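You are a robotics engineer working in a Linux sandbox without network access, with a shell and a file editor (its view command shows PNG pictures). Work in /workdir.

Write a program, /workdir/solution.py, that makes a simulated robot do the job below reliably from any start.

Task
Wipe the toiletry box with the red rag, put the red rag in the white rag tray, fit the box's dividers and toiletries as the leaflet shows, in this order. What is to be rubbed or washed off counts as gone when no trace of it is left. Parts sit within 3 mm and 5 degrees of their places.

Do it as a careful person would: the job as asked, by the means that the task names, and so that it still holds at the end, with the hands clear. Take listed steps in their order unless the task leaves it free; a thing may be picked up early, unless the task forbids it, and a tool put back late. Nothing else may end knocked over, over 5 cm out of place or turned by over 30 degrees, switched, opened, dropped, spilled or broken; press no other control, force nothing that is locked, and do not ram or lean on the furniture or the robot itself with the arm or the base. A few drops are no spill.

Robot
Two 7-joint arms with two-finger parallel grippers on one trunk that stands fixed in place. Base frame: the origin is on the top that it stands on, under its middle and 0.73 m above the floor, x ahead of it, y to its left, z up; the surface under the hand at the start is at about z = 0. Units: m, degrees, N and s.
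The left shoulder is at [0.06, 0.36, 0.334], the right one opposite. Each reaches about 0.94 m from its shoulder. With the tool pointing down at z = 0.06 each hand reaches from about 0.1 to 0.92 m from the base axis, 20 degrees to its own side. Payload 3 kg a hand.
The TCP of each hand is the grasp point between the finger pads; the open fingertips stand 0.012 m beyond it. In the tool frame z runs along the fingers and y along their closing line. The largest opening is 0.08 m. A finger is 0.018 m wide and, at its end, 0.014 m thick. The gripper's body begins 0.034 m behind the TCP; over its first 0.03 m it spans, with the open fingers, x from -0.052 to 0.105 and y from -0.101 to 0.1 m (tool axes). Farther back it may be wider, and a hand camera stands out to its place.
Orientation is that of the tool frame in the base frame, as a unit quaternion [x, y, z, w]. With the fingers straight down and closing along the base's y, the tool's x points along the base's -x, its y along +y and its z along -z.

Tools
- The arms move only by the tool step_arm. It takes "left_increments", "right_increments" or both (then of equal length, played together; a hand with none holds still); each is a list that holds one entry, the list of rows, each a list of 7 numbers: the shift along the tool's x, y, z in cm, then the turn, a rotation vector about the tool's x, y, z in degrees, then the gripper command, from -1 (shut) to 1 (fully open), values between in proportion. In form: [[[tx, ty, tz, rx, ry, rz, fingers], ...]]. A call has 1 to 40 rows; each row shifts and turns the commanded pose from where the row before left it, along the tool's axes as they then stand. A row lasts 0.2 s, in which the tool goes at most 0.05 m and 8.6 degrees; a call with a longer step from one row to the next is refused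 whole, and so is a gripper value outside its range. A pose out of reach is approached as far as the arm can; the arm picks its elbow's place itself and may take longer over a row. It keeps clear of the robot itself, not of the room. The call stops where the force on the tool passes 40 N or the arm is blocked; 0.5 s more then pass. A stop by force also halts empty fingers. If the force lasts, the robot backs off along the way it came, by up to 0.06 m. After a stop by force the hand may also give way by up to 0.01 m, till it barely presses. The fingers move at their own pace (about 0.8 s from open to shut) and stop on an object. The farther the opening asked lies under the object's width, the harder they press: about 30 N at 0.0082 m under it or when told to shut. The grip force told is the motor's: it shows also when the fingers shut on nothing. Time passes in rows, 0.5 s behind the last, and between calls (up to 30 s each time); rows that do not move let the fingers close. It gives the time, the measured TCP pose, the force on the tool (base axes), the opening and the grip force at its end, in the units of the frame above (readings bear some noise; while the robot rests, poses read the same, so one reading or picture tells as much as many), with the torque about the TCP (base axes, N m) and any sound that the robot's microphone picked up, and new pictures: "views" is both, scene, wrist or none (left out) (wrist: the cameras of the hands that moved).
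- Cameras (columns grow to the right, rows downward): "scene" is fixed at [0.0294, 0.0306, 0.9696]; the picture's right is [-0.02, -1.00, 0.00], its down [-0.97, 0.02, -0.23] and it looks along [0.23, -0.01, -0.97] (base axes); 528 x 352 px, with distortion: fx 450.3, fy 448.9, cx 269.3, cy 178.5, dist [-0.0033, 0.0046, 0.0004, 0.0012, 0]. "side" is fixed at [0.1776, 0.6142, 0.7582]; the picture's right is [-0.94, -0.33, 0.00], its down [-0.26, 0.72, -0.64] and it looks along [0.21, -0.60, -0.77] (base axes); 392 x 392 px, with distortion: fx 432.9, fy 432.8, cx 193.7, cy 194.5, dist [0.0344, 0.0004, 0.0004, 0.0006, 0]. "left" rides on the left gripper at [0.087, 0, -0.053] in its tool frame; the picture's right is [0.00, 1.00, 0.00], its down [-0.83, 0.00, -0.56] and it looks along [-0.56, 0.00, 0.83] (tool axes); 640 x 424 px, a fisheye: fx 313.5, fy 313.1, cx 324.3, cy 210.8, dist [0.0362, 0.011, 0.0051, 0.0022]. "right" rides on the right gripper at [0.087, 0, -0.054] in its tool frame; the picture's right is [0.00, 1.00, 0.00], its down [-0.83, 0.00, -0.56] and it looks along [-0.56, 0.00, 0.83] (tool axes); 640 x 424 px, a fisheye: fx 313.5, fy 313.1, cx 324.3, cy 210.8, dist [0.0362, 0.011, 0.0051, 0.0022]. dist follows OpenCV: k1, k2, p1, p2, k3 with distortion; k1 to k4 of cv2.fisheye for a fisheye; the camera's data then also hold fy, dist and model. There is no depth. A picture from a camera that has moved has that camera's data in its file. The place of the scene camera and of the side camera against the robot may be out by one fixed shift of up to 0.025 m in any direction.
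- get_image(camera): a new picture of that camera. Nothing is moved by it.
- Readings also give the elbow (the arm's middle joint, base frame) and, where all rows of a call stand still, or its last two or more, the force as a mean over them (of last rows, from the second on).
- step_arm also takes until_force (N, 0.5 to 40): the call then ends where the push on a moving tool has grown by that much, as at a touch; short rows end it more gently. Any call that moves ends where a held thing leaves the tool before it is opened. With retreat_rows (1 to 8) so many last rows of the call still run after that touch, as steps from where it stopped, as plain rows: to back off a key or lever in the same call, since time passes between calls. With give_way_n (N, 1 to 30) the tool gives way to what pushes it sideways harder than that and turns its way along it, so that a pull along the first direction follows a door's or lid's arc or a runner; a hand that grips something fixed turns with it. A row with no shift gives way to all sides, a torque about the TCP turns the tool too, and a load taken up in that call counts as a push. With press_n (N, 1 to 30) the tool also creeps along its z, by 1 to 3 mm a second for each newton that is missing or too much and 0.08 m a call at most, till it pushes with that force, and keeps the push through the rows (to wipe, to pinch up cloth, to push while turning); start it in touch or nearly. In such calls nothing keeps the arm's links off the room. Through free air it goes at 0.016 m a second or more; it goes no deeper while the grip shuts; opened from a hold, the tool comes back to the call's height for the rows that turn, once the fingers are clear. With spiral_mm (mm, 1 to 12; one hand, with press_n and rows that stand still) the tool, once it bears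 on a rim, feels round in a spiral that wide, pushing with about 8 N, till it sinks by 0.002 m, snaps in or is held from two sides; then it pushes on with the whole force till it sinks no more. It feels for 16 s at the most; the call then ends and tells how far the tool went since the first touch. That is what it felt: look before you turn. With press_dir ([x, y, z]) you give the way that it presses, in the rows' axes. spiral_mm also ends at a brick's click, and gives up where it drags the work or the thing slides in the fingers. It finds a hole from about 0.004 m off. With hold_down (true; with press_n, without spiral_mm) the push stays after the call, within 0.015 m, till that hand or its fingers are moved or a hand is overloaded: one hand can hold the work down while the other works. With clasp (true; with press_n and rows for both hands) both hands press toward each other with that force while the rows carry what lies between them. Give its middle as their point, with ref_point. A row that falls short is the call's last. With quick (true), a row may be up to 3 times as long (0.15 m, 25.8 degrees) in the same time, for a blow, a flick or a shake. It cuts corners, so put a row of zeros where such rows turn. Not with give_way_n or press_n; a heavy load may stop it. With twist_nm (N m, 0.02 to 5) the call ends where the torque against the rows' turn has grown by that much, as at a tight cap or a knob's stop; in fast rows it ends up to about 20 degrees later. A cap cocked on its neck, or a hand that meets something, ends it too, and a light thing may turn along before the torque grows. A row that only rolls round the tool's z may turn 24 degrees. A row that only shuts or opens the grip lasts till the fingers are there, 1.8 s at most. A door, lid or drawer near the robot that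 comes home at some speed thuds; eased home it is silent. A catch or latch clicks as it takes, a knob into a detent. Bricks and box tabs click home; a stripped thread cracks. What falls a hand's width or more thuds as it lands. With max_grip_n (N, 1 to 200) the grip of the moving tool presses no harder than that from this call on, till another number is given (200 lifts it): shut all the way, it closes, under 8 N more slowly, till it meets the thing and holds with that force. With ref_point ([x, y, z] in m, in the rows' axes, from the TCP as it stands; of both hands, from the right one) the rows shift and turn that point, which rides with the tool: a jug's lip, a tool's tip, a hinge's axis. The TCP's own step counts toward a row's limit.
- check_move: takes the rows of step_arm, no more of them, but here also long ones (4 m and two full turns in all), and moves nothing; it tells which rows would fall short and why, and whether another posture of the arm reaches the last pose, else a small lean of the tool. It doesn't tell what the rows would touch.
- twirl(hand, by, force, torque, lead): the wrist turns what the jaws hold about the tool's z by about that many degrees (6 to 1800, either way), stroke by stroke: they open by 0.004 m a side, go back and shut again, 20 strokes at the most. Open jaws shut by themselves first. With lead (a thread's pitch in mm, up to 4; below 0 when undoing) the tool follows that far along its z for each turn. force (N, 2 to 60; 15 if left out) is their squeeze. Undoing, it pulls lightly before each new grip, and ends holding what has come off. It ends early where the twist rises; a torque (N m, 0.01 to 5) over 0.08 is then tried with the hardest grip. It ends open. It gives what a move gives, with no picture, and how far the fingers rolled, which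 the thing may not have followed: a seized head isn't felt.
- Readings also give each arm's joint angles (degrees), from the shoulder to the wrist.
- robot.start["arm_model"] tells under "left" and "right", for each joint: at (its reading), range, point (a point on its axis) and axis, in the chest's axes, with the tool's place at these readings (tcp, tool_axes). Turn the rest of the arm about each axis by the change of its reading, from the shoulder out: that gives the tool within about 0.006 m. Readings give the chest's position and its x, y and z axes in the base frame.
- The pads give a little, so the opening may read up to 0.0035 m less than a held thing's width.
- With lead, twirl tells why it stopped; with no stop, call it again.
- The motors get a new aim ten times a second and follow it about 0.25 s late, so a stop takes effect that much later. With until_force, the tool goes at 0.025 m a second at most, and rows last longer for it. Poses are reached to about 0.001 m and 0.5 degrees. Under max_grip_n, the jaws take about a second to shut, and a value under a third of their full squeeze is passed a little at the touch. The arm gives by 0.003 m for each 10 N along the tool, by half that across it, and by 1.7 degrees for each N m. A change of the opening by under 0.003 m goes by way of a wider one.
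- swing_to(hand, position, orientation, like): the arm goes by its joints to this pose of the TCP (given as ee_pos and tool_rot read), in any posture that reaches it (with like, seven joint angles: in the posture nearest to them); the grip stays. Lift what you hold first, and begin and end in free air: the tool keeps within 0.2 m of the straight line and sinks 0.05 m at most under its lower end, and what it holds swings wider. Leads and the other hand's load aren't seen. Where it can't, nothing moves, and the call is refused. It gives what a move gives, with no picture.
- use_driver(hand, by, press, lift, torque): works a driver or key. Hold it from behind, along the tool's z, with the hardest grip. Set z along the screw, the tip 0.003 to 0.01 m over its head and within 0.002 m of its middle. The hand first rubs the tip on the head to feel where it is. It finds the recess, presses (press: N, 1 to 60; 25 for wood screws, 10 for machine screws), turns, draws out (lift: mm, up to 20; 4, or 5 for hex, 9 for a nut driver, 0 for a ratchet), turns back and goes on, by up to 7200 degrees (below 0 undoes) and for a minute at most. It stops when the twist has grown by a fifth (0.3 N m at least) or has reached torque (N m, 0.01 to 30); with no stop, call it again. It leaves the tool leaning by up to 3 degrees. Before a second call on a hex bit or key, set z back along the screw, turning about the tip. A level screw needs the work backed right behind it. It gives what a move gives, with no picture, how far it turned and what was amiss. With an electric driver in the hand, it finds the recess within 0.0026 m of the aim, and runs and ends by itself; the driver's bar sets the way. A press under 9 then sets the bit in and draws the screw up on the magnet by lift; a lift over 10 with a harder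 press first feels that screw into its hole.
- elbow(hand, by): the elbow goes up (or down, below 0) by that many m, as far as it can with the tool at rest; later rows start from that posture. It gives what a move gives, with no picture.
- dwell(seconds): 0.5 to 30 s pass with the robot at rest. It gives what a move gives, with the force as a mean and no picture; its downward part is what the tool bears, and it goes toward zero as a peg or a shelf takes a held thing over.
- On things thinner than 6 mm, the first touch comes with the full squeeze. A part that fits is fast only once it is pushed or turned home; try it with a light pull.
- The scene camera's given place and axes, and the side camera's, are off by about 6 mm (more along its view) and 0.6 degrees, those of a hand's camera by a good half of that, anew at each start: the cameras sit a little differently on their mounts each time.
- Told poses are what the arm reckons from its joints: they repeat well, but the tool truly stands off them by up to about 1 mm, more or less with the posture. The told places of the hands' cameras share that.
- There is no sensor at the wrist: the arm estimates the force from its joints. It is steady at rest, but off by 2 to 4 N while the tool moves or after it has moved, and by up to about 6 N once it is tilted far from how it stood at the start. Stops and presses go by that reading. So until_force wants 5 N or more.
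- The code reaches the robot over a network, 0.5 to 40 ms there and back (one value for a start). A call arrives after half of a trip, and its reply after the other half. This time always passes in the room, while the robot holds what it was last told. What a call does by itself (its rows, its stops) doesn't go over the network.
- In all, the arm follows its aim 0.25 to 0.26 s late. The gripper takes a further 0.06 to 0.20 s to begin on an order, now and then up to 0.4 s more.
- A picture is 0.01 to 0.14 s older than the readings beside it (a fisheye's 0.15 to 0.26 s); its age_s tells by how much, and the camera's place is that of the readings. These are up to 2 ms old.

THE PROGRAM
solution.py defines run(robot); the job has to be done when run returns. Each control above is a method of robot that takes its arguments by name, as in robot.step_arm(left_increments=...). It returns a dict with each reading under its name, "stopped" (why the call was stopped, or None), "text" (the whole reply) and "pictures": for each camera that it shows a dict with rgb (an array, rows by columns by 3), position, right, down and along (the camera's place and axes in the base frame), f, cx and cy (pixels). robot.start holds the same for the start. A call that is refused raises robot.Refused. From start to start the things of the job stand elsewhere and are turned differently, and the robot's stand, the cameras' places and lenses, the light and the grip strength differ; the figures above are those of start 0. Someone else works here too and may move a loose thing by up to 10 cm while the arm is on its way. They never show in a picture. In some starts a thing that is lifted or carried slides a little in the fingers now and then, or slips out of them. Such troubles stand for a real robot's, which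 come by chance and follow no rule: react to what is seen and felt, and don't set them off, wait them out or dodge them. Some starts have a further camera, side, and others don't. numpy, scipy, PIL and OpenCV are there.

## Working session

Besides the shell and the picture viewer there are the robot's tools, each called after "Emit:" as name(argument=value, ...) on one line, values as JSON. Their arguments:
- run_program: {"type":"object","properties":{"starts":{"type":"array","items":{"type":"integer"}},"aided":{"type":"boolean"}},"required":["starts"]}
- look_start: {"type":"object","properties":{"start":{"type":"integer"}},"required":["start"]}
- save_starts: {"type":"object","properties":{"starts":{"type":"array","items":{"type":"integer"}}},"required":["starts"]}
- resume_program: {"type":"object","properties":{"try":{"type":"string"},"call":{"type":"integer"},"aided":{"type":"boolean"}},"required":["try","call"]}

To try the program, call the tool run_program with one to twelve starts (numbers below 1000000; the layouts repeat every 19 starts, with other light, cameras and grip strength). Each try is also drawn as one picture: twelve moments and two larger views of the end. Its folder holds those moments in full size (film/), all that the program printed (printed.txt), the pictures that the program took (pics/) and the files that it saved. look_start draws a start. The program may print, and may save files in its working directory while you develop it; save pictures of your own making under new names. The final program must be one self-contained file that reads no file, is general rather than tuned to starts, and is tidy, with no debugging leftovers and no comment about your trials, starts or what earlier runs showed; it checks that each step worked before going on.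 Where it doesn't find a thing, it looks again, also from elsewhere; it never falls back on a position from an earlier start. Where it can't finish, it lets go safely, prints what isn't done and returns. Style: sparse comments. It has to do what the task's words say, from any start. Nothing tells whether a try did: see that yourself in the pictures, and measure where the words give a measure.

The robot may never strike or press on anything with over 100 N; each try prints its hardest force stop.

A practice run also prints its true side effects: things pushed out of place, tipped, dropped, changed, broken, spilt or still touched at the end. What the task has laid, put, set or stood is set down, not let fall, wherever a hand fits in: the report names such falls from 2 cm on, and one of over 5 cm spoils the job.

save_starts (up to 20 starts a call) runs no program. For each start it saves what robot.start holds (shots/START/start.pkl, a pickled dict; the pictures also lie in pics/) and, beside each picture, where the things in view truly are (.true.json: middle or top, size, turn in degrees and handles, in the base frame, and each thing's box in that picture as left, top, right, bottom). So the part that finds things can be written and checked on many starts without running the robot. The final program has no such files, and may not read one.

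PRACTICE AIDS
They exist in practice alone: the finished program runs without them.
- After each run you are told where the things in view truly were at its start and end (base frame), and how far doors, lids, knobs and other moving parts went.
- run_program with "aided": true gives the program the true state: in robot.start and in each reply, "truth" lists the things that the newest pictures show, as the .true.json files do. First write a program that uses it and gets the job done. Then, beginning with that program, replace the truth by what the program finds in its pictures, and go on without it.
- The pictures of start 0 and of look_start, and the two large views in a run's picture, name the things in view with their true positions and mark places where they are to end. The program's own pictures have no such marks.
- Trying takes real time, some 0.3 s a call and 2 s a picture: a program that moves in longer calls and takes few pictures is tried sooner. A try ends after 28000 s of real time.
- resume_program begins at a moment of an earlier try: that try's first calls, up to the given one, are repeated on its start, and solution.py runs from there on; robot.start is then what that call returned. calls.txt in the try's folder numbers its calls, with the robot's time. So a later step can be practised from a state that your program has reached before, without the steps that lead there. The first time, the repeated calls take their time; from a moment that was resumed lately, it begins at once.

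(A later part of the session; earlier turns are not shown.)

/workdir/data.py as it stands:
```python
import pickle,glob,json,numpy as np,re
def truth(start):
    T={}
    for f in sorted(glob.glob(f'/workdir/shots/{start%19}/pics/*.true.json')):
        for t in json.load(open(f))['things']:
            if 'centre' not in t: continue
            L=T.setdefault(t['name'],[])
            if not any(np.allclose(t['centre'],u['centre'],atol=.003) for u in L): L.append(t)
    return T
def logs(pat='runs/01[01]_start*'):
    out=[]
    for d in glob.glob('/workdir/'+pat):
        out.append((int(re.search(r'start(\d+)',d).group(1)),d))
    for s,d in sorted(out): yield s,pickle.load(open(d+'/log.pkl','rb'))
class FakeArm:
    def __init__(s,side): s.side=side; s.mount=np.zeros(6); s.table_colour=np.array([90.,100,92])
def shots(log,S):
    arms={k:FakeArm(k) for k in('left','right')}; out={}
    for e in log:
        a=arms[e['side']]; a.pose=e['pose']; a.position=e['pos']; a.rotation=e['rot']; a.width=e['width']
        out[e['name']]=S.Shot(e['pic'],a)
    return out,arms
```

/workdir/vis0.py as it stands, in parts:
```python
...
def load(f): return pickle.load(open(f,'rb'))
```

View /workdir/start0/pics/000_scene.png

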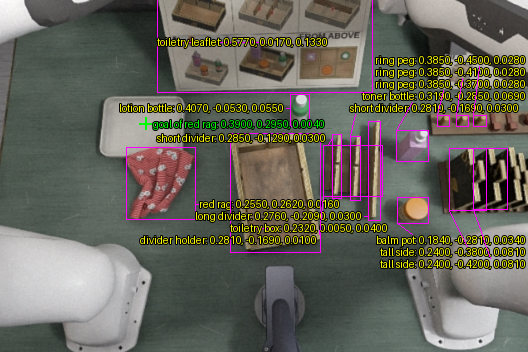

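View /workdir/start0/pics/000_side.png

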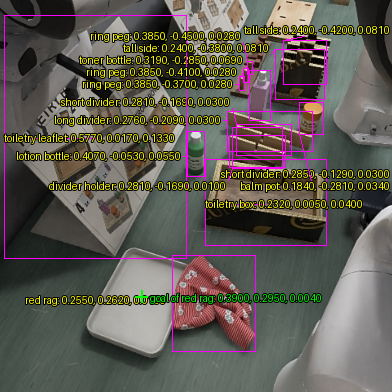

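```bash
cd /workdir; python3 - <<'E'
from data import *
for s in range(19):
    T=truth(s)
    f=lambda n,i=0:('(%.3f %.3f %s)'%(*T[n][i]['centre'][:2],('%d'%T[n][i]['yaw']) if T[n][i].get('yaw') is not None else '')) if n in T else None
    print(s,'box',f('toiletry box'),'rag',f('red rag'),'tray',f('white rag tray'),'long',f('long divider'),'ton',f('toner bottle'),'lot',f('lotion bottle'),'balm',f('balm pot'), 'leaf',f('toiletry leaflet'))
E
cat ex7_body.py | head -60; cat runs/009_start0/printed.txt | head -30; ls runs/009_start0 runs/011_start4
```

```text
0 box (0.232 0.005 8) rag (0.255 0.262 ) tray None long (0.276 -0.209 -7) ton (0.319 -0.285 85) lot (0.407 -0.053 87) balm (0.184 -0.281 -88) leaf (0.577 0.017 -90)
1 box (0.203 0.100 11) rag (0.255 0.312 ) tray (0.385 0.315 -90) long (0.185 -0.124 -9) ton (0.357 -0.242 -148) lot (0.430 -0.174 -163) balm (0.061 -0.218 136) leaf (0.571 0.152 -90)
2 box (0.248 0.027 -167) rag (0.306 0.261 ) tray (0.438 0.260 -90) long (0.315 -0.230 -10) ton (0.471 -0.172 147) lot (0.539 -0.286 -116) balm (0.330 -0.317 -3) leaf (0.629 0.030 -90)
3 box (0.268 0.056 -92) rag (0.305 0.262 ) tray (0.441 0.318 -87) long (0.357 -0.258 1) ton (0.374 -0.097 11) lot (0.214 -0.315 -128) balm (0.251 -0.111 14) leaf (0.629 0.030 -90)
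4 box (0.205 0.142 -21) rag (0.306 0.362 ) tray (0.440 0.357 -92) long (0.240 -0.092 4) ton (0.187 -0.229 48) lot (0.396 -0.194 121) balm (0.419 0.057 -70) leaf (0.629 0.131 -90)
5 box (0.366 0.135 21) rag (0.305 0.362 ) tray (0.435 0.365 -90) long (0.356 -0.131 -1) ton (0.480 -0.026 -172) lot (0.474 -0.203 100) balm (0.263 -0.190 -92) leaf (0.629 0.130 -90)
6 box (0.224 0.108 174) rag (0.306 0.364 ) tray (0.468 0.399 -109) long (0.282 -0.101 -4) ton (0.181 -0.290 129) lot (0.410 0.125 65) balm (0.233 -0.183 54) leaf (0.570 0.036 -95)
7 box (0.239 0.001 -179) rag (0.305 0.262 ) tray (0.442 0.251 -91) long (0.255 -0.209 5) ton (0.272 -0.288 159) lot (0.418 -0.214 14) balm (0.437 -0.104 68) leaf (0.629 0.030 -90)
8 box (0.308 -0.008 180) rag (0.305 0.262 ) tray (0.435 0.265 -90) long (0.359 -0.217 10) ton (0.153 -0.164 39) lot (0.162 -0.245 -120) balm (0.272 -0.311 -77) leaf (0.626 0.003 -89)
9 box (0.280 0.119 -90) rag (0.305 0.362 ) tray (0.435 0.365 -90) long (0.189 -0.128 -26) ton (0.362 -0.208 10) lot (0.524 -0.155 -6) balm (0.373 -0.097 -45) leaf (0.624 0.123 -88)
10 box (0.255 0.161 12) rag (0.305 0.362 ) tray (0.435 0.365 -90) long (0.292 -0.096 1) ton (0.418 -0.198 139) lot (0.380 0.027 -83) balm (0.156 -0.159 148) leaf (0.628 0.090 -90)
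11 box (0.319 0.033 -82) rag (0.305 0.262 ) tray (0.435 0.265 -90) long (0.278 -0.226 -9) ton (0.357 -0.314 -44) lot (0.110 -0.234 -32) balm (0.447 -0.221 109) leaf (0.624 0.009 -90)
12 box (0.268 0.004 -14) rag (0.305 0.262 ) tray (0.442 0.291 -94) long (0.243 -0.217 3) ton (0.458 -0.170 -83) lot (0.452 -0.242 -95) balm (0.192 -0.289 -60) leaf (0.623 -0.035 -91)
13 box (0.214 0.042 -138) rag (0.305 0.262 ) tray (0.435 0.265 -90) long (0.296 -0.222 0) ton (0.485 -0.057 -109) lot (0.504 -0.311 -163) balm (0.408 -0.281 -10) leaf (0.627 0.049 -89)
14 box (0.198 -0.045 -83) rag (0.255 0.162 ) tray (0.385 0.165 -90) long (0.296 -0.310 28) ton (0.351 -0.123 145) lot (0.132 -0.220 76) balm (0.441 -0.350 -8) leaf (0.571 -0.048 -91)
15 box (0.270 0.030 -92) rag (0.305 0.262 ) tray (0.446 0.243 -91) long (0.284 -0.228 4) ton (0.424 -0.172 43) lot (0.497 -0.207 -178) balm (0.344 -0.302 -126) leaf (0.631 0.079 -90)
16 box (0.258 0.046 -96) rag (0.305 0.262 ) tray (0.435 0.265 -90) long (0.318 -0.213 -24) ton (0.414 -0.041 -22) lot (0.463 -0.290 54) balm (0.334 -0.314 -97) leaf (0.629 0.030 -90)
17 box (0.235 0.121 -87) rag (0.255 0.362 ) tray (0.385 0.365 -90) long (0.129 -0.118 -1) ton (0.372 0.101 -130) lot (0.287 -0.077 -106) balm (0.457 -0.174 133) leaf (0.573 0.106 -88)
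18 box (0.329 0.133 -8) rag (0.305 0.361 ) tray (0.441 0.355 -88) long (0.248 -0.102 -11) ton (0.413 -0.020 -114) lot (0.366 -0.190 169) balm (0.165 -0.196 119) leaf (0.629 0.127 -91)
def run(robot):
    r=R(robot)
    r.go('left',[0.45,0.45,0.33],down(0))
    r.go('right',[0.3,0.0,0.2],down(60))
    def st(row,n=0,**kw):
        p,Q=r.pose('right')
        r.last=robot.step_arm(right_increments=[[row+[1]]+[[0,0,0,0,0,0,1]]*n],**kw)
        a,A=r.pose('right')
        print('cmd',row,n,'got mm',np.round(Q.T@(a-p)*1e3,2),'deg',np.round(Rot.from_matrix(Q.T@A).as_rotvec(degrees=True),2),'abs',np.round(Q0.T@(a-p0)*1e3,1),np.round(Rot.from_matrix(Q0.T@A).as_rotvec(degrees=True),2),r.last['clock'],r.last['right_force'])
    p0,Q0=np.array([0.3,0,0.2]),down(60)
    z=[0]*6
    st(z);st(z);st(z,3)
    for i in range(4): st([0.03,0,0,0,0,0])
    for i in range(4): st([-0.03,0,0,0,0,0])
    for i in range(3): st([0,0.05,0,0,0,0])
    for i in range(3): st([0,-0.05,0,0,0,0])
    for i in range(3): st([0,0,0,0,0,0.2])
    for i in range(3): st([0,0,0,0,0,-0.2])
    for i in range(2): st([0,0,1,0,0,0])
    for i in range(2): st([0,0,-1,0,0,0])
    r.go('right',[0.3,-0.05,0.25],down(20,-20))
    r.camto('right',[0.27,-0.04,0.13],down(-5,-40),'t0')
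    r.go('right',[0.3,-0.05,0.27],down(0,0))
    r.go('right',[0.42,-0.1,0.27],down(-90,0))
    r.camto('right',[0.33,-0.11,0.15],down(-95,-35),'t1')
    r.go('right',[0.42,-0.1,0.27],down(-90,0))
    r.camto('right',[0.25,-0.1,0.16],down(-100,-25),'t2')
    r.go('right',[0.36,-0.1,0.27],down(-40,10))
    r.camto('right',[0.285,-0.14,0.17],down(-7,30),'t3')
left t 2.1 to [0.45 0.45 0.33] err mm [-0.7  0.3 -0.1] deg 0.16 F [-0.6, -0.6, 0.2] w 0.08 J [-0.6, -26.3, -11.7, 145.3, -5.8, 60.6, -8.3] 
right t 4.6 to [0.3 0.  0.2] err mm [-0.2 -0.2  0.1] deg 0.15 F [-0.8, 0.9, 0.2] w 0.08 J [30.3, -8.1, 26.5, 149.0, 6.0, 38.3, -8.1] 
cmd [0, 0, 0, 0, 0, 0] 0 got mm [0.14 0.04 0.1 ] deg [-0.  -0.   0.1] abs [0.4 0.1 0. ] [-0.1  -0.06 -0.  ] 5.3 [-1.2, 0.9, 0.7]
cmd [0, 0, 0, 0, 0, 0] 0 got mm [-0.05 -0.09 -0.  ] deg [0. 0. 0.] abs [0.4 0.  0. ] [-0.1  -0.06 -0.  ] 6.0 [-1.2, 1.0, 0.9]
cmd [0, 0, 0, 0, 0, 0] 3 got mm [0. 0. 0.] deg [0. 0. 0.] abs [0.4 0.  0. ] [-0.1  -0.06 -0.  ] 7.3 [-1.3, 1.3, 0.8]
cmd [0.03, 0, 0, 0, 0, 0] 0 got mm [0. 0. 0.] deg [0. 0. 0.] abs [0.4 0.  0. ] [-0.1  -0.06 -0.  ] 8.0 [-1.2, 1.0, 0.8]
cmd [0.03, 0, 0, 0, 0, 0] 0 got mm [0. 0. 0.] deg [0. 0. 0.] abs [0.4 0.  0. ] [-0.1  -0.06 -0.  ] 8.7 [-1.2, 1.1, 0.7]
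cmd [0.03, 0, 0, 0, 0, 0] 0 got mm [ 1.04 -0.6  -0.  ] deg [-0.1  -0.06  0.  ] abs [ 1.4 -0.6  0. ] [-0.2  -0.11 -0.  ] 9.4 [-1.9, 1.5, 1.1]
cmd [0.03, 0, 0, 0, 0, 0] 0 got mm [0.05 0.09 0.  ] deg [ 0.1   0.06 -0.  ] abs [ 1.4 -0.5  0. ] [-0.1  -0.06 -0.  ] 10.2 [-2.2, 1.6, 1.3]
cmd [-0.03, 0, 0, 0, 0, 0] 0 got mm [-0.05 -0.09 -0.  ] deg [0. 0. 0.] abs [ 1.4 -0.6  0. ] [-0.1  -0.06 -0.  ] 10.9 [-1.9, 1.5, 1.3]
cmd [-0.03, 0, 0, 0, 0, 0] 0 got mm [-0.94  0.77  0.2 ] deg [0. 0. 0.] abs [0.5 0.2 0.2] [-0.1  -0.06 -0.  ] 11.6 [-1.4, 1.1, 1.0]
cmd [-0.03, 0, 0, 0, 0, 0] 0 got mm [-0.   0.  -0.1] deg [0. 0. 0.] abs [0.5 0.2 0.1] [-0.1  -0.06 -0.  ] 12.3 [-1.7, 1.0, 1.1]
cmd [-0.03, 0, 0, 0, 0, 0] 0 got mm [0. 0. 0.] deg [0. 0. 0.] abs [0.5 0.2 0.1] [-0.1  -0.06 -0.  ] 13.0 [-1.9, 1.2, 1.4]
cmd [0, 0.05, 0, 0, 0, 0] 0 got mm [-0.05 -0.09 -0.  ] deg [0. 0. 0.] abs [0.4 0.1 0.1] [-0.1  -0.06 -0.  ] 13.7 [-1.7, 1.3, 1.3]
cmd [0, 0.05, 0, 0, 0, 0] 0 got mm [0. 0. 0.] deg [0. 0. 0.] abs [0.4 0.1 0.1] [-0.1  -0.06 -0.  ] 14.4 [-1.8, 1.4, 0.9]
cmd [0, 0.05, 0, 0, 0, 0] 0 got mm [-0.45  1.42  0.2 ] deg [0. 0. 0.] abs [-0.   1.5  0.3] [-0.1  -0.06 -0.  ] 15.1 [-1.0, 2.2, 1.6]
cmd [0, -0.05, 0, 0, 0, 0] 0 got mm [-0.05 -0.09 -0.  ] deg [0. 0. 0.] abs [-0.1  1.4  0.3] [-0.1  -0.06 -0.  ] 15.8 [-1.0, 2.0, 1.6]
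cmd [0, -0.05, 0, 0, 0, 0] 0 got mm [-0.1  -0.98  0.1 ] deg [0. 0. 0.] abs [-0.2  0.5  0.4] [-0.1  -0.06 -0.  ] 16.6 [-1.4, 1.9, 1.5]
cmd [0, -0.05, 0, 0, 0, 0] 0 got mm [ 0.61 -0.35 -1.2 ] deg [0. 0. 0.] abs [ 0.4  0.1 -0.8] [-0.1  -0.06 -0.  ] 17.3 [-0.6, 1.7, 0.8]
cmd [0, 0, 0, 0, 0, 0.2] 0 got mm [ 0.  -0.   0.1] deg [0. 0. 0.] abs [ 0.4  0.1 -0.7] [-0.1  -0.06 -0.  ] 18.0 [-0.7, 1.7, 1.0]
cmd [0, 0, 0, 0, 0, 0.2] 0 got mm [0. 0. 0.] deg [ 0.   -0.    0.51] abs [ 0.4  0.1 -0.7] [-0.1  -0.06  0.51] 18.7 [0.4, 1.1, 0.8]
cmd [0, 0, 0, 0, 0, 0.2] 0 got mm [0. 0. 0.] deg [0. 0. 0.] abs [ 0.4  0.1 -0.7] [-0.1  -0.06  0.51] 19.4 [0.3, 0.8, 0.9]
cmd [0, 0, 0, 0, 0, -0.2] 0 got mm [0. 0. 0.] deg [0. 0. 0.] abs [ 0.4  0.1 -0.7] [-0.1  -0.06  0.51] 20.1 [0.4, 1.0, 0.8]
cmd [0, 0, 0, 0, 0, -0.2] 0 got mm [0. 0. 0.] deg [-0.    0.   -0.51] abs [ 0.4  0.1 -0.7] [-0.1  -0.06 -0.  ] 20.8 [-1.3, 0.3, 1.2]
cmd [0, 0, 0, 0, 0, -0.2] 0 got mm [ 0.  -0.   0.1] deg [0. 0. 0.] abs [ 0.4  0.1 -0.6] [-0.1  -0.06 -0.  ] 21.5 [-1.1, 0.1, 1.2]
cmd [0, 0, 1, 0, 0, 0] 0 got mm [-0.18 -0.14 10.  ] deg [0. 0. 0.] abs [ 0.2 -0.   9.4] [-0.1  -0.06 -0.  ] 22.2 [0.8, -0.5, 1.4]
cmd [0, 0, 1, 0, 0, 0] 0 got mm [ 0.06  0.07 10.  ] deg [-0.1  -0.06  0.1 ] abs [ 0.3  0.1 19.4] [-0.2  -0.11  0.1 ] 23.0 [-0.9, -0.4, 1.3]
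cmd [0, 0, -1, 0, 0, 0] 0 got mm [-1.00e-02  2.60e-01 -1.01e+01] deg [ 0.1   0.06 -0.1 ] abs [0.3 0.3 9.3] [-0.1  -0.06 -0.  ] 23.7 [1.2, 0.5, 2.1]
cmd [0, 0, -1, 0, 0, 0] 0 got mm [ 0.11 -0.17 -9.5 ] deg [-0.1  -0.06  0.  ] abs [ 0.4  0.1 -0.2] [-0.2  -0.11 -0.  ] 24.4 [-0.5, 1.8, 1.9]
right t 26.1 to [ 0.3  -0.05  0.25] err mm [ 0.   0.3 -0.5] deg 0.25 F [-1.9, 0.9, 2.2] w 0.08 J [25.4, -30.9, 34.2, 164.6, 10.9, 26.1, 28.9] 
runs/009_start0:
calls.txt
film
film.png
pics
printed.txt
solution.py
t0.pkl
t0.png
t1.pkl
t1.png
t2.pkl
t2.png
t3.pkl
t3.png

runs/011_start4:
calls.txt
film
film.png
log.pkl
pics
printed.txt
solution.py
```

```bash
cd /workdir; cat ex5_body.py ex6_body.py; cat runs/008_start0/printed.txt | cut -c1-220 | head -50; python3 - <<'E'
import pickle
d=pickle.load(open('shots/0/start.pkl','rb')); print(d.keys()); print(d['text'][:300])
E
```

```text
B=np.array([0.2325,0.0045,0]); psi=8
RB=Rot.from_euler('z',psi,degrees=True).as_matrix()
def bx(x,y,z): return B+RB@np.array([x,y,z])
def lookbox(r,name):
    p,Q=r.pose('left')
    r.go('left',[p[0],p[1],0.18],Q,step=0.03)
    r.go('left',[0.36,0.22,0.2],down(-82,10))
    r.camto('right',bx(0,-0.02,0.27),down(98,30),name)
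    r.go('right',[0.4,-0.3,0.3],down(60))
def stroke(r,pts,Q,f,step=0.01):
    r.path('left',[(bx(0,0,0.16),Q),(bx(0,0,0.05),Q)],step=0.03)
    r.go('left',bx(0,0,0.01),Q,until_force=6)
    z=r.pose('left')[0][2]
    r.path('left',[(bx(x,y,z),Q) for x,y in pts],step=step,press_n=f)
    print(r.last['text'].split('right_ee')[0])
def run(robot):
    r=R(robot)
    Q=down(-25,22)
    r.go('left',[0.262,0.262,0.08],Q,g=0.6)
    r.go('left',[0.262,0.262,0.035],Q)
    r.go('left',[0.262,0.262,0.005],Q,until_force=6)
    r.last=robot.step_arm(left_increments=[[[0,0,0,0,0,0,-1]]*7],press_n=4,press_dir=list(Q.T@[0,0,-1])); r.g['left']=-1
    r.go('left',[0.28,0.24,0.16],Q,step=0.02)
    r.go('left',bx(0,0,0.16),down(-82,8),step=0.03,still=2)
    r.snap('left','a3'); t=r.snap('side','a3s'); print([x for x in t['truth'] if x['name']=='red rag'])
    stroke(r,[(0.06,0)],down(-82,8),5)
    r.snap('left','a4'); t=r.snap('side','a4s'); print([x for x in t['truth'] if x['name'] in('red rag','toiletry box')])
    lookbox(r,'a5')
B=np.array([0.2309,0.005,0]); psi=7.7
RB=Rot.from_euler('z',psi,degrees=True).as_matrix()
def bx(x,y,z): return B+RB@np.array([x,y,z])
def lookbox(r,name):
    p,Q=r.pose('left')
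    r.path('left',[([p[0],p[1],0.17],Q),([0.38,0.40,0.2],down(-60,10))],step=0.045)
    r.camto('right',bx(0,0,0.22),down(98,34),name)
    r.go('right',[0.36,-0.3,0.25],down(90,20))
def stroke(r,pts,Q,f,step=0.02):
    r.path('left',[(bx(0,0,0.16),Q),(bx(0,0,0.035),Q)],step=0.045)
    r.go('left',bx(0,0,0.01),Q,until_force=6)
    z=r.pose('left')[0][2]
    for x,y in pts:
        r.go('left',bx(x,y,r.pose('left')[0][2]),Q,step=step,press_n=f)
def run(robot):
    r=R(robot); r.g['left']=-1
    lookbox(r,'b0')
    for i in range(3):
        stroke(r,[(0.075,0),(-0.075,0),(0,0)] if i==0 else [(0,-0.025),(0.08,-0.025),(-0.08,-0.025),(-0.08,0.025),(0.08,0.025),(0.08,0),(0,0)],down(-82.3,8),6)
        t=r.snap('side','s%d'%i); print([x for x in t['truth'] if x['name'] in('red rag','toiletry box')])
        lookbox(r,'b%d'%(i+1))
left t 16.6 to [0.38 0.4  0.2 ] err mm [-0.1  0.6  0. ] deg 0.30 F [-1.5, 0.7, 1.3] w 0.0035 J [2.9, -24.9, -7.7, 164.8, -17.1, 45.7, -51.5] 
right t 20.1 to [0.225  0.0471 0.1274] err mm [-0.1 -0.2 -0.3] deg 0.40 F [0.9, -0.5, 1.6] w 0.08 J [37.5, 22.3, 36.4, 125.3, -26.6, 71.9, -6.2] 
right t 22.7 to [ 0.36 -0.3   0.25] err mm [-0.8 -0.1  2.7] deg 0.36 F [0.3, 0.4, 1.6] w 0.08 J [13.4, -34.4, 7.8, 163.5, -17.3, 58.8, -60.4] 
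left t 25.8 to [0.2309 0.005  0.035 ] err mm [ 0.7 -0.2  0.5] deg 0.34 F [-0.5, 1.4, 0.6] w 0.0035 J [41.6, 19.0, 18.8, 149.4, -25.3, 21.9, 2.1] 
left t 27.2 to [0.2309 0.005  0.01  ] err mm [ 0.6 -0.1 14.1] deg 0.34 F [-0.7, 0.7, 2.3] w 0.0035 J [42.8, 21.1, 17.1, 148.7, -27.4, 20.6, 3.7] stopped in row 1 (left hand): the force on the tool changed by as much as w
left t 28.5 to [0.3052 0.015  0.0241] err mm [-0.7 -0.4 -0.7] deg 0.35 F [-3.7, 1.1, 6.6] w 0.0035 J [35.6, 23.5, 15.7, 143.7, -26.9, 22.9, -6.4] 
left t 30.6 to [ 0.1566 -0.005   0.0234] err mm [ 0.9 -0.4 -0.2] deg 0.12 F [1.4, 0.6, 7.8] w 0.0035 J [49.7, 20.4, 19.8, 151.5, -27.2, 19.0, 13.1] 
left t 31.9 to [0.2309 0.005  0.0232] err mm [-1.7 -0.5 -0.1] deg 0.23 F [-3.9, 0.2, 6.9] w 0.0035 J [42.3, 21.3, 17.7, 148.8, -27.5, 20.3, 3.4] 
[{'name': 'red rag', 'centre': [0.232, 0.006, 0.019], 'corners': [[0.186, 0.039, 0.01], [0.219, -0.06, 0.008], [0.285, -0.012, 0.009], [0.255, 0.069, 0.024]], 'top_z': 0.051, 'own_corners': [[0.217, 0.057, 0.009], [0.184
left t 35.3 to [0.38 0.4  0.2 ] err mm [0.5 0.2 1.3] deg 0.17 F [0.1, -0.4, 1.8] w 0.0035 J [0.0, -24.9, -4.3, 164.8, -15.3, 45.5, -52.5] 
right t 38.2 to [0.225  0.0471 0.1274] err mm [-0.3  0.   0.1] deg 0.29 F [0.8, 0.9, 1.1] w 0.08 J [36.8, 22.6, 37.2, 125.2, -26.8, 72.1, -5.7] 
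right t 40.9 to [ 0.36 -0.3   0.25] err mm [1.3 0.4 1. ] deg 0.16 F [0.5, -0.6, 0.9] w 0.08 J [12.6, -33.7, 8.5, 163.2, -16.7, 58.3, -60.8] 
left t 44.0 to [0.2309 0.005  0.035 ] err mm [-0.3  0.6 -1.4] deg 0.28 F [-0.4, 0.5, 0.8] w 0.0035 J [39.0, 19.6, 20.9, 149.3, -27.3, 22.2, 3.0] 
left t 45.4 to [0.2309 0.005  0.01  ] err mm [ 0.4  0.2 13.3] deg 0.25 F [-1.9, 0.2, 3.9] w 0.0035 J [40.2, 21.6, 19.2, 148.5, -29.5, 21.0, 4.6] stopped in row 1 (left hand): the force on the tool changed by as much as w
left t 46.3 to [ 0.2342 -0.0198  0.0233] err mm [ 0.3  0.7 -0.4] deg 0.49 F [-0.5, 4.2, 10.1] w 0.0035 J [41.8, 23.7, 19.3, 144.4, -29.2, 23.1, 5.8] 
left t 47.6 to [ 0.3135 -0.0091  0.0229] err mm [-0.9 -1.3  0.3] deg 0.21 F [-2.9, 1.6, 5.4] w 0.0035 J [34.5, 26.1, 18.1, 139.0, -28.1, 25.8, -4.7] 
left t 49.7 to [ 0.155  -0.0305  0.0232] err mm [ 1.9 -0.   0.1] deg 0.27 F [3.4, 1.2, 4.7] w 0.0035 J [48.5, 22.8, 22.2, 147.1, -28.4, 21.7, 14.9] 
left t 50.8 to [0.1483 0.0191 0.0233] err mm [-1.6  0.3  0.6] deg 0.12 F [1.1, -0.1, 2.2] w 0.0035 J [47.7, 18.4, 21.2, 155.8, -30.3, 16.8, 15.8] 
left t 53.1 to [0.3068 0.0405 0.0239] err mm [-1.2 -1.  -0.9] deg 0.25 F [-5.6, -0.6, 7.6] w 0.0035 J [32.5, 22.0, 16.1, 147.0, -30.5, 21.4, -5.2] 
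left t 54.0 to [0.3102 0.0157 0.023 ] err mm [1.6 1.1 0. ] deg 0.35 F [-2.2, 4.2, 6.3] w 0.0035 J [33.4, 23.9, 16.9, 143.0, -29.3, 23.7, -4.9] 
left t 55.5 to [0.2309 0.005  0.023 ] err mm [-0.2 -0.5 -0.1] deg 0.48 F [2.1, 0.7, 7.2] w 0.0036 J [40.1, 21.7, 19.2, 148.7, -29.6, 20.4, 4.7] 
[{'name': 'red rag', 'centre': [0.235, 0.006, 0.021], 'corners': [[0.183, 0.033, 0.011], [0.232, -0.061, 0.032], [0.263, -0.052, 0.029], [0.247, 0.063, 0.012]], 'top_z': 0.052, 'own_corners': [[0.253, 0.017, 0.011], [0.1
left t 58.9 to [0.38 0.4  0.2 ] err mm [ 0.6 -1.  -1.2] deg 0.44 F [-1.8, -0.2, 0.5] w 0.0035 J [-2.5, -24.4, -1.2, 165.0, -13.9, 44.8, -53.4] 
right t 61.8 to [0.225  0.0471 0.1274] err mm [ 0.1  0.4 -0. ] deg 0.19 F [1.5, -0.4, 1.6] w 0.08 J [36.2, 23.0, 37.9, 124.9, -27.2, 72.6, -5.5] 
right t 64.5 to [ 0.36 -0.3   0.25] err mm [-0.2 -0.7  0.1] deg 0.30 F [2.0, -0.9, 1.9] w 0.08 J [12.1, -34.2, 8.8, 163.7, -16.2, 57.9, -61.3] 
left t 67.6 to [0.2309 0.005  0.035 ] err mm [ 0.1 -1.   1.4] deg 0.12 F [1.0, 0.9, 1.3] w 0.0036 J [36.6, 19.5, 23.1, 149.2, -28.5, 22.7, 4.0] 
left t 69.0 to [0.2309 0.005  0.01  ] err mm [ 1.6 -1.2 13.1] deg 0.16 F [-1.4, 1.7, 3.2] w 0.0036 J [38.2, 22.1, 20.8, 148.1, -31.1, 21.2, 5.9] stopped in row 1 (left hand): the force on the tool changed by as much as w
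left t 69.9 to [ 0.2342 -0.0198  0.0231] err mm [-0.5  1.2 -0.7] deg 0.23 F [-0.9, 2.6, 7.9] w 0.0036 J [39.3, 24.1, 21.4, 144.4, -30.4, 23.3, 6.4] 
left t 71.4 to [ 0.3135 -0.0091  0.0224] err mm [-0.2 -1.6  0.5] deg 0.29 F [-2.9, 1.6, 5.8] w 0.0036 J [32.8, 26.6, 19.7, 138.6, -29.7, 26.5, -3.5] 
left t 73.5 to [ 0.155  -0.0305  0.0229] err mm [ 1.2  1.3 -0.4] deg 0.26 F [1.6, 1.0, 4.4] w 0.0036 J [46.9, 23.3, 23.7, 146.9, -30.2, 22.5, 16.2] 
left t 74.7 to [0.1483 0.0191 0.0225] err mm [-0.9 -0.4  0.9] deg 0.17 F [-0.2, -1.6, 3.4] w 0.0036 J [46.0, 18.9, 22.4, 155.5, -32.4, 17.3, 17.3] 
left t 77.0 to [0.3068 0.0405 0.0234] err mm [-0.8 -1.1 -0.9] deg 0.28 F [-4.2, -1.3, 6.7] w 0.0036 J [30.5, 22.3, 17.5, 146.9, -32.3, 21.1, -4.2] 
left t 78.1 to [0.3102 0.0157 0.0225] err mm [ 0.6  1.1 -0.2] deg 0.14 F [-3.1, 5.3, 10.9] w 0.0036 J [31.4, 24.3, 18.6, 143.1, -30.8, 23.6, -4.1] 
left t 79.6 to [0.2309 0.005  0.0223] err mm [ 1.3 -0.6  0.3] deg 0.22 F [1.3, -0.2, 5.5] w 0.0036 J [38.4, 22.1, 20.5, 148.3, -31.2, 21.0, 6.1] 
[{'name': 'red rag', 'centre': [0.237, 0.006, 0.019], 'corners': [[0.186, 0.059, 0.018], [0.236, -0.054, 0.011], [0.273, -0.056, 0.028], [0.248, 0.065, 0.011]], 'top_z': 0.049, 'own_corners': [[0.258, 0.023, 0.007], [0.2
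left t 83.1 to [0.38 0.4  0.2 ] err mm [-0.6  0.1 -1.1] deg 0.36 F [-1.8, 0.0, 1.5] w 0.0036 J [-4.0, -24.7, 0.3, 165.1, -13.0, 44.8, -54.1] 
right t 86.0 to [0.225  0.0471 0.1274] err mm [ 0.3  0.1 -0.8] deg 0.18 F [-0.6, -0.7, 1.0] w 0.08 J [35.7, 23.3, 38.3, 124.8, -27.5, 72.7, -5.2] 
right t 88.6 to [ 0.36 -0.3   0.25] err mm [ 0.  -0.5  0.3] deg 0.38 F [0.7, -0.4, 1.4] w 0.08 J [11.7, -34.3, 9.2, 163.7, -15.9, 57.9, -61.9] 
dict_keys(['stopped', 'text', 'clock', 'left_ee_pos', 'left_tool_rot', 'left_force', 'left_moment', 'left_gripper_width', 'left_finger_force', 'left_joint angles', 'left_elbow', 'right_ee_pos', 'right_tool_rot', 'right_force', 'right_moment', 'right_gripper_width', 'right_finger_force', 'right_joint angles', 'right_elbow', 'chest position', 'chest axes', 'pictures', 'arm_model'])
clock: 0.0
left_ee_pos: [0.5395, 0.1952, 0.3303]
left_tool_rot: [0.0, 1.0, 0.0, 0.0]
left_force: [0.0, 0.0, 0.0]
left_moment: [0.0, 0.0, 0.0]
left_gripper_width: 0.08
left_finger_force: 0.1
left_joint angles: [12.7, -6.8, 6.1, 126.7, 0.8, 60.0, 18.3]
left_elbow: [0.1011, 0.3421, 0.657]
right_ee_pos:
```

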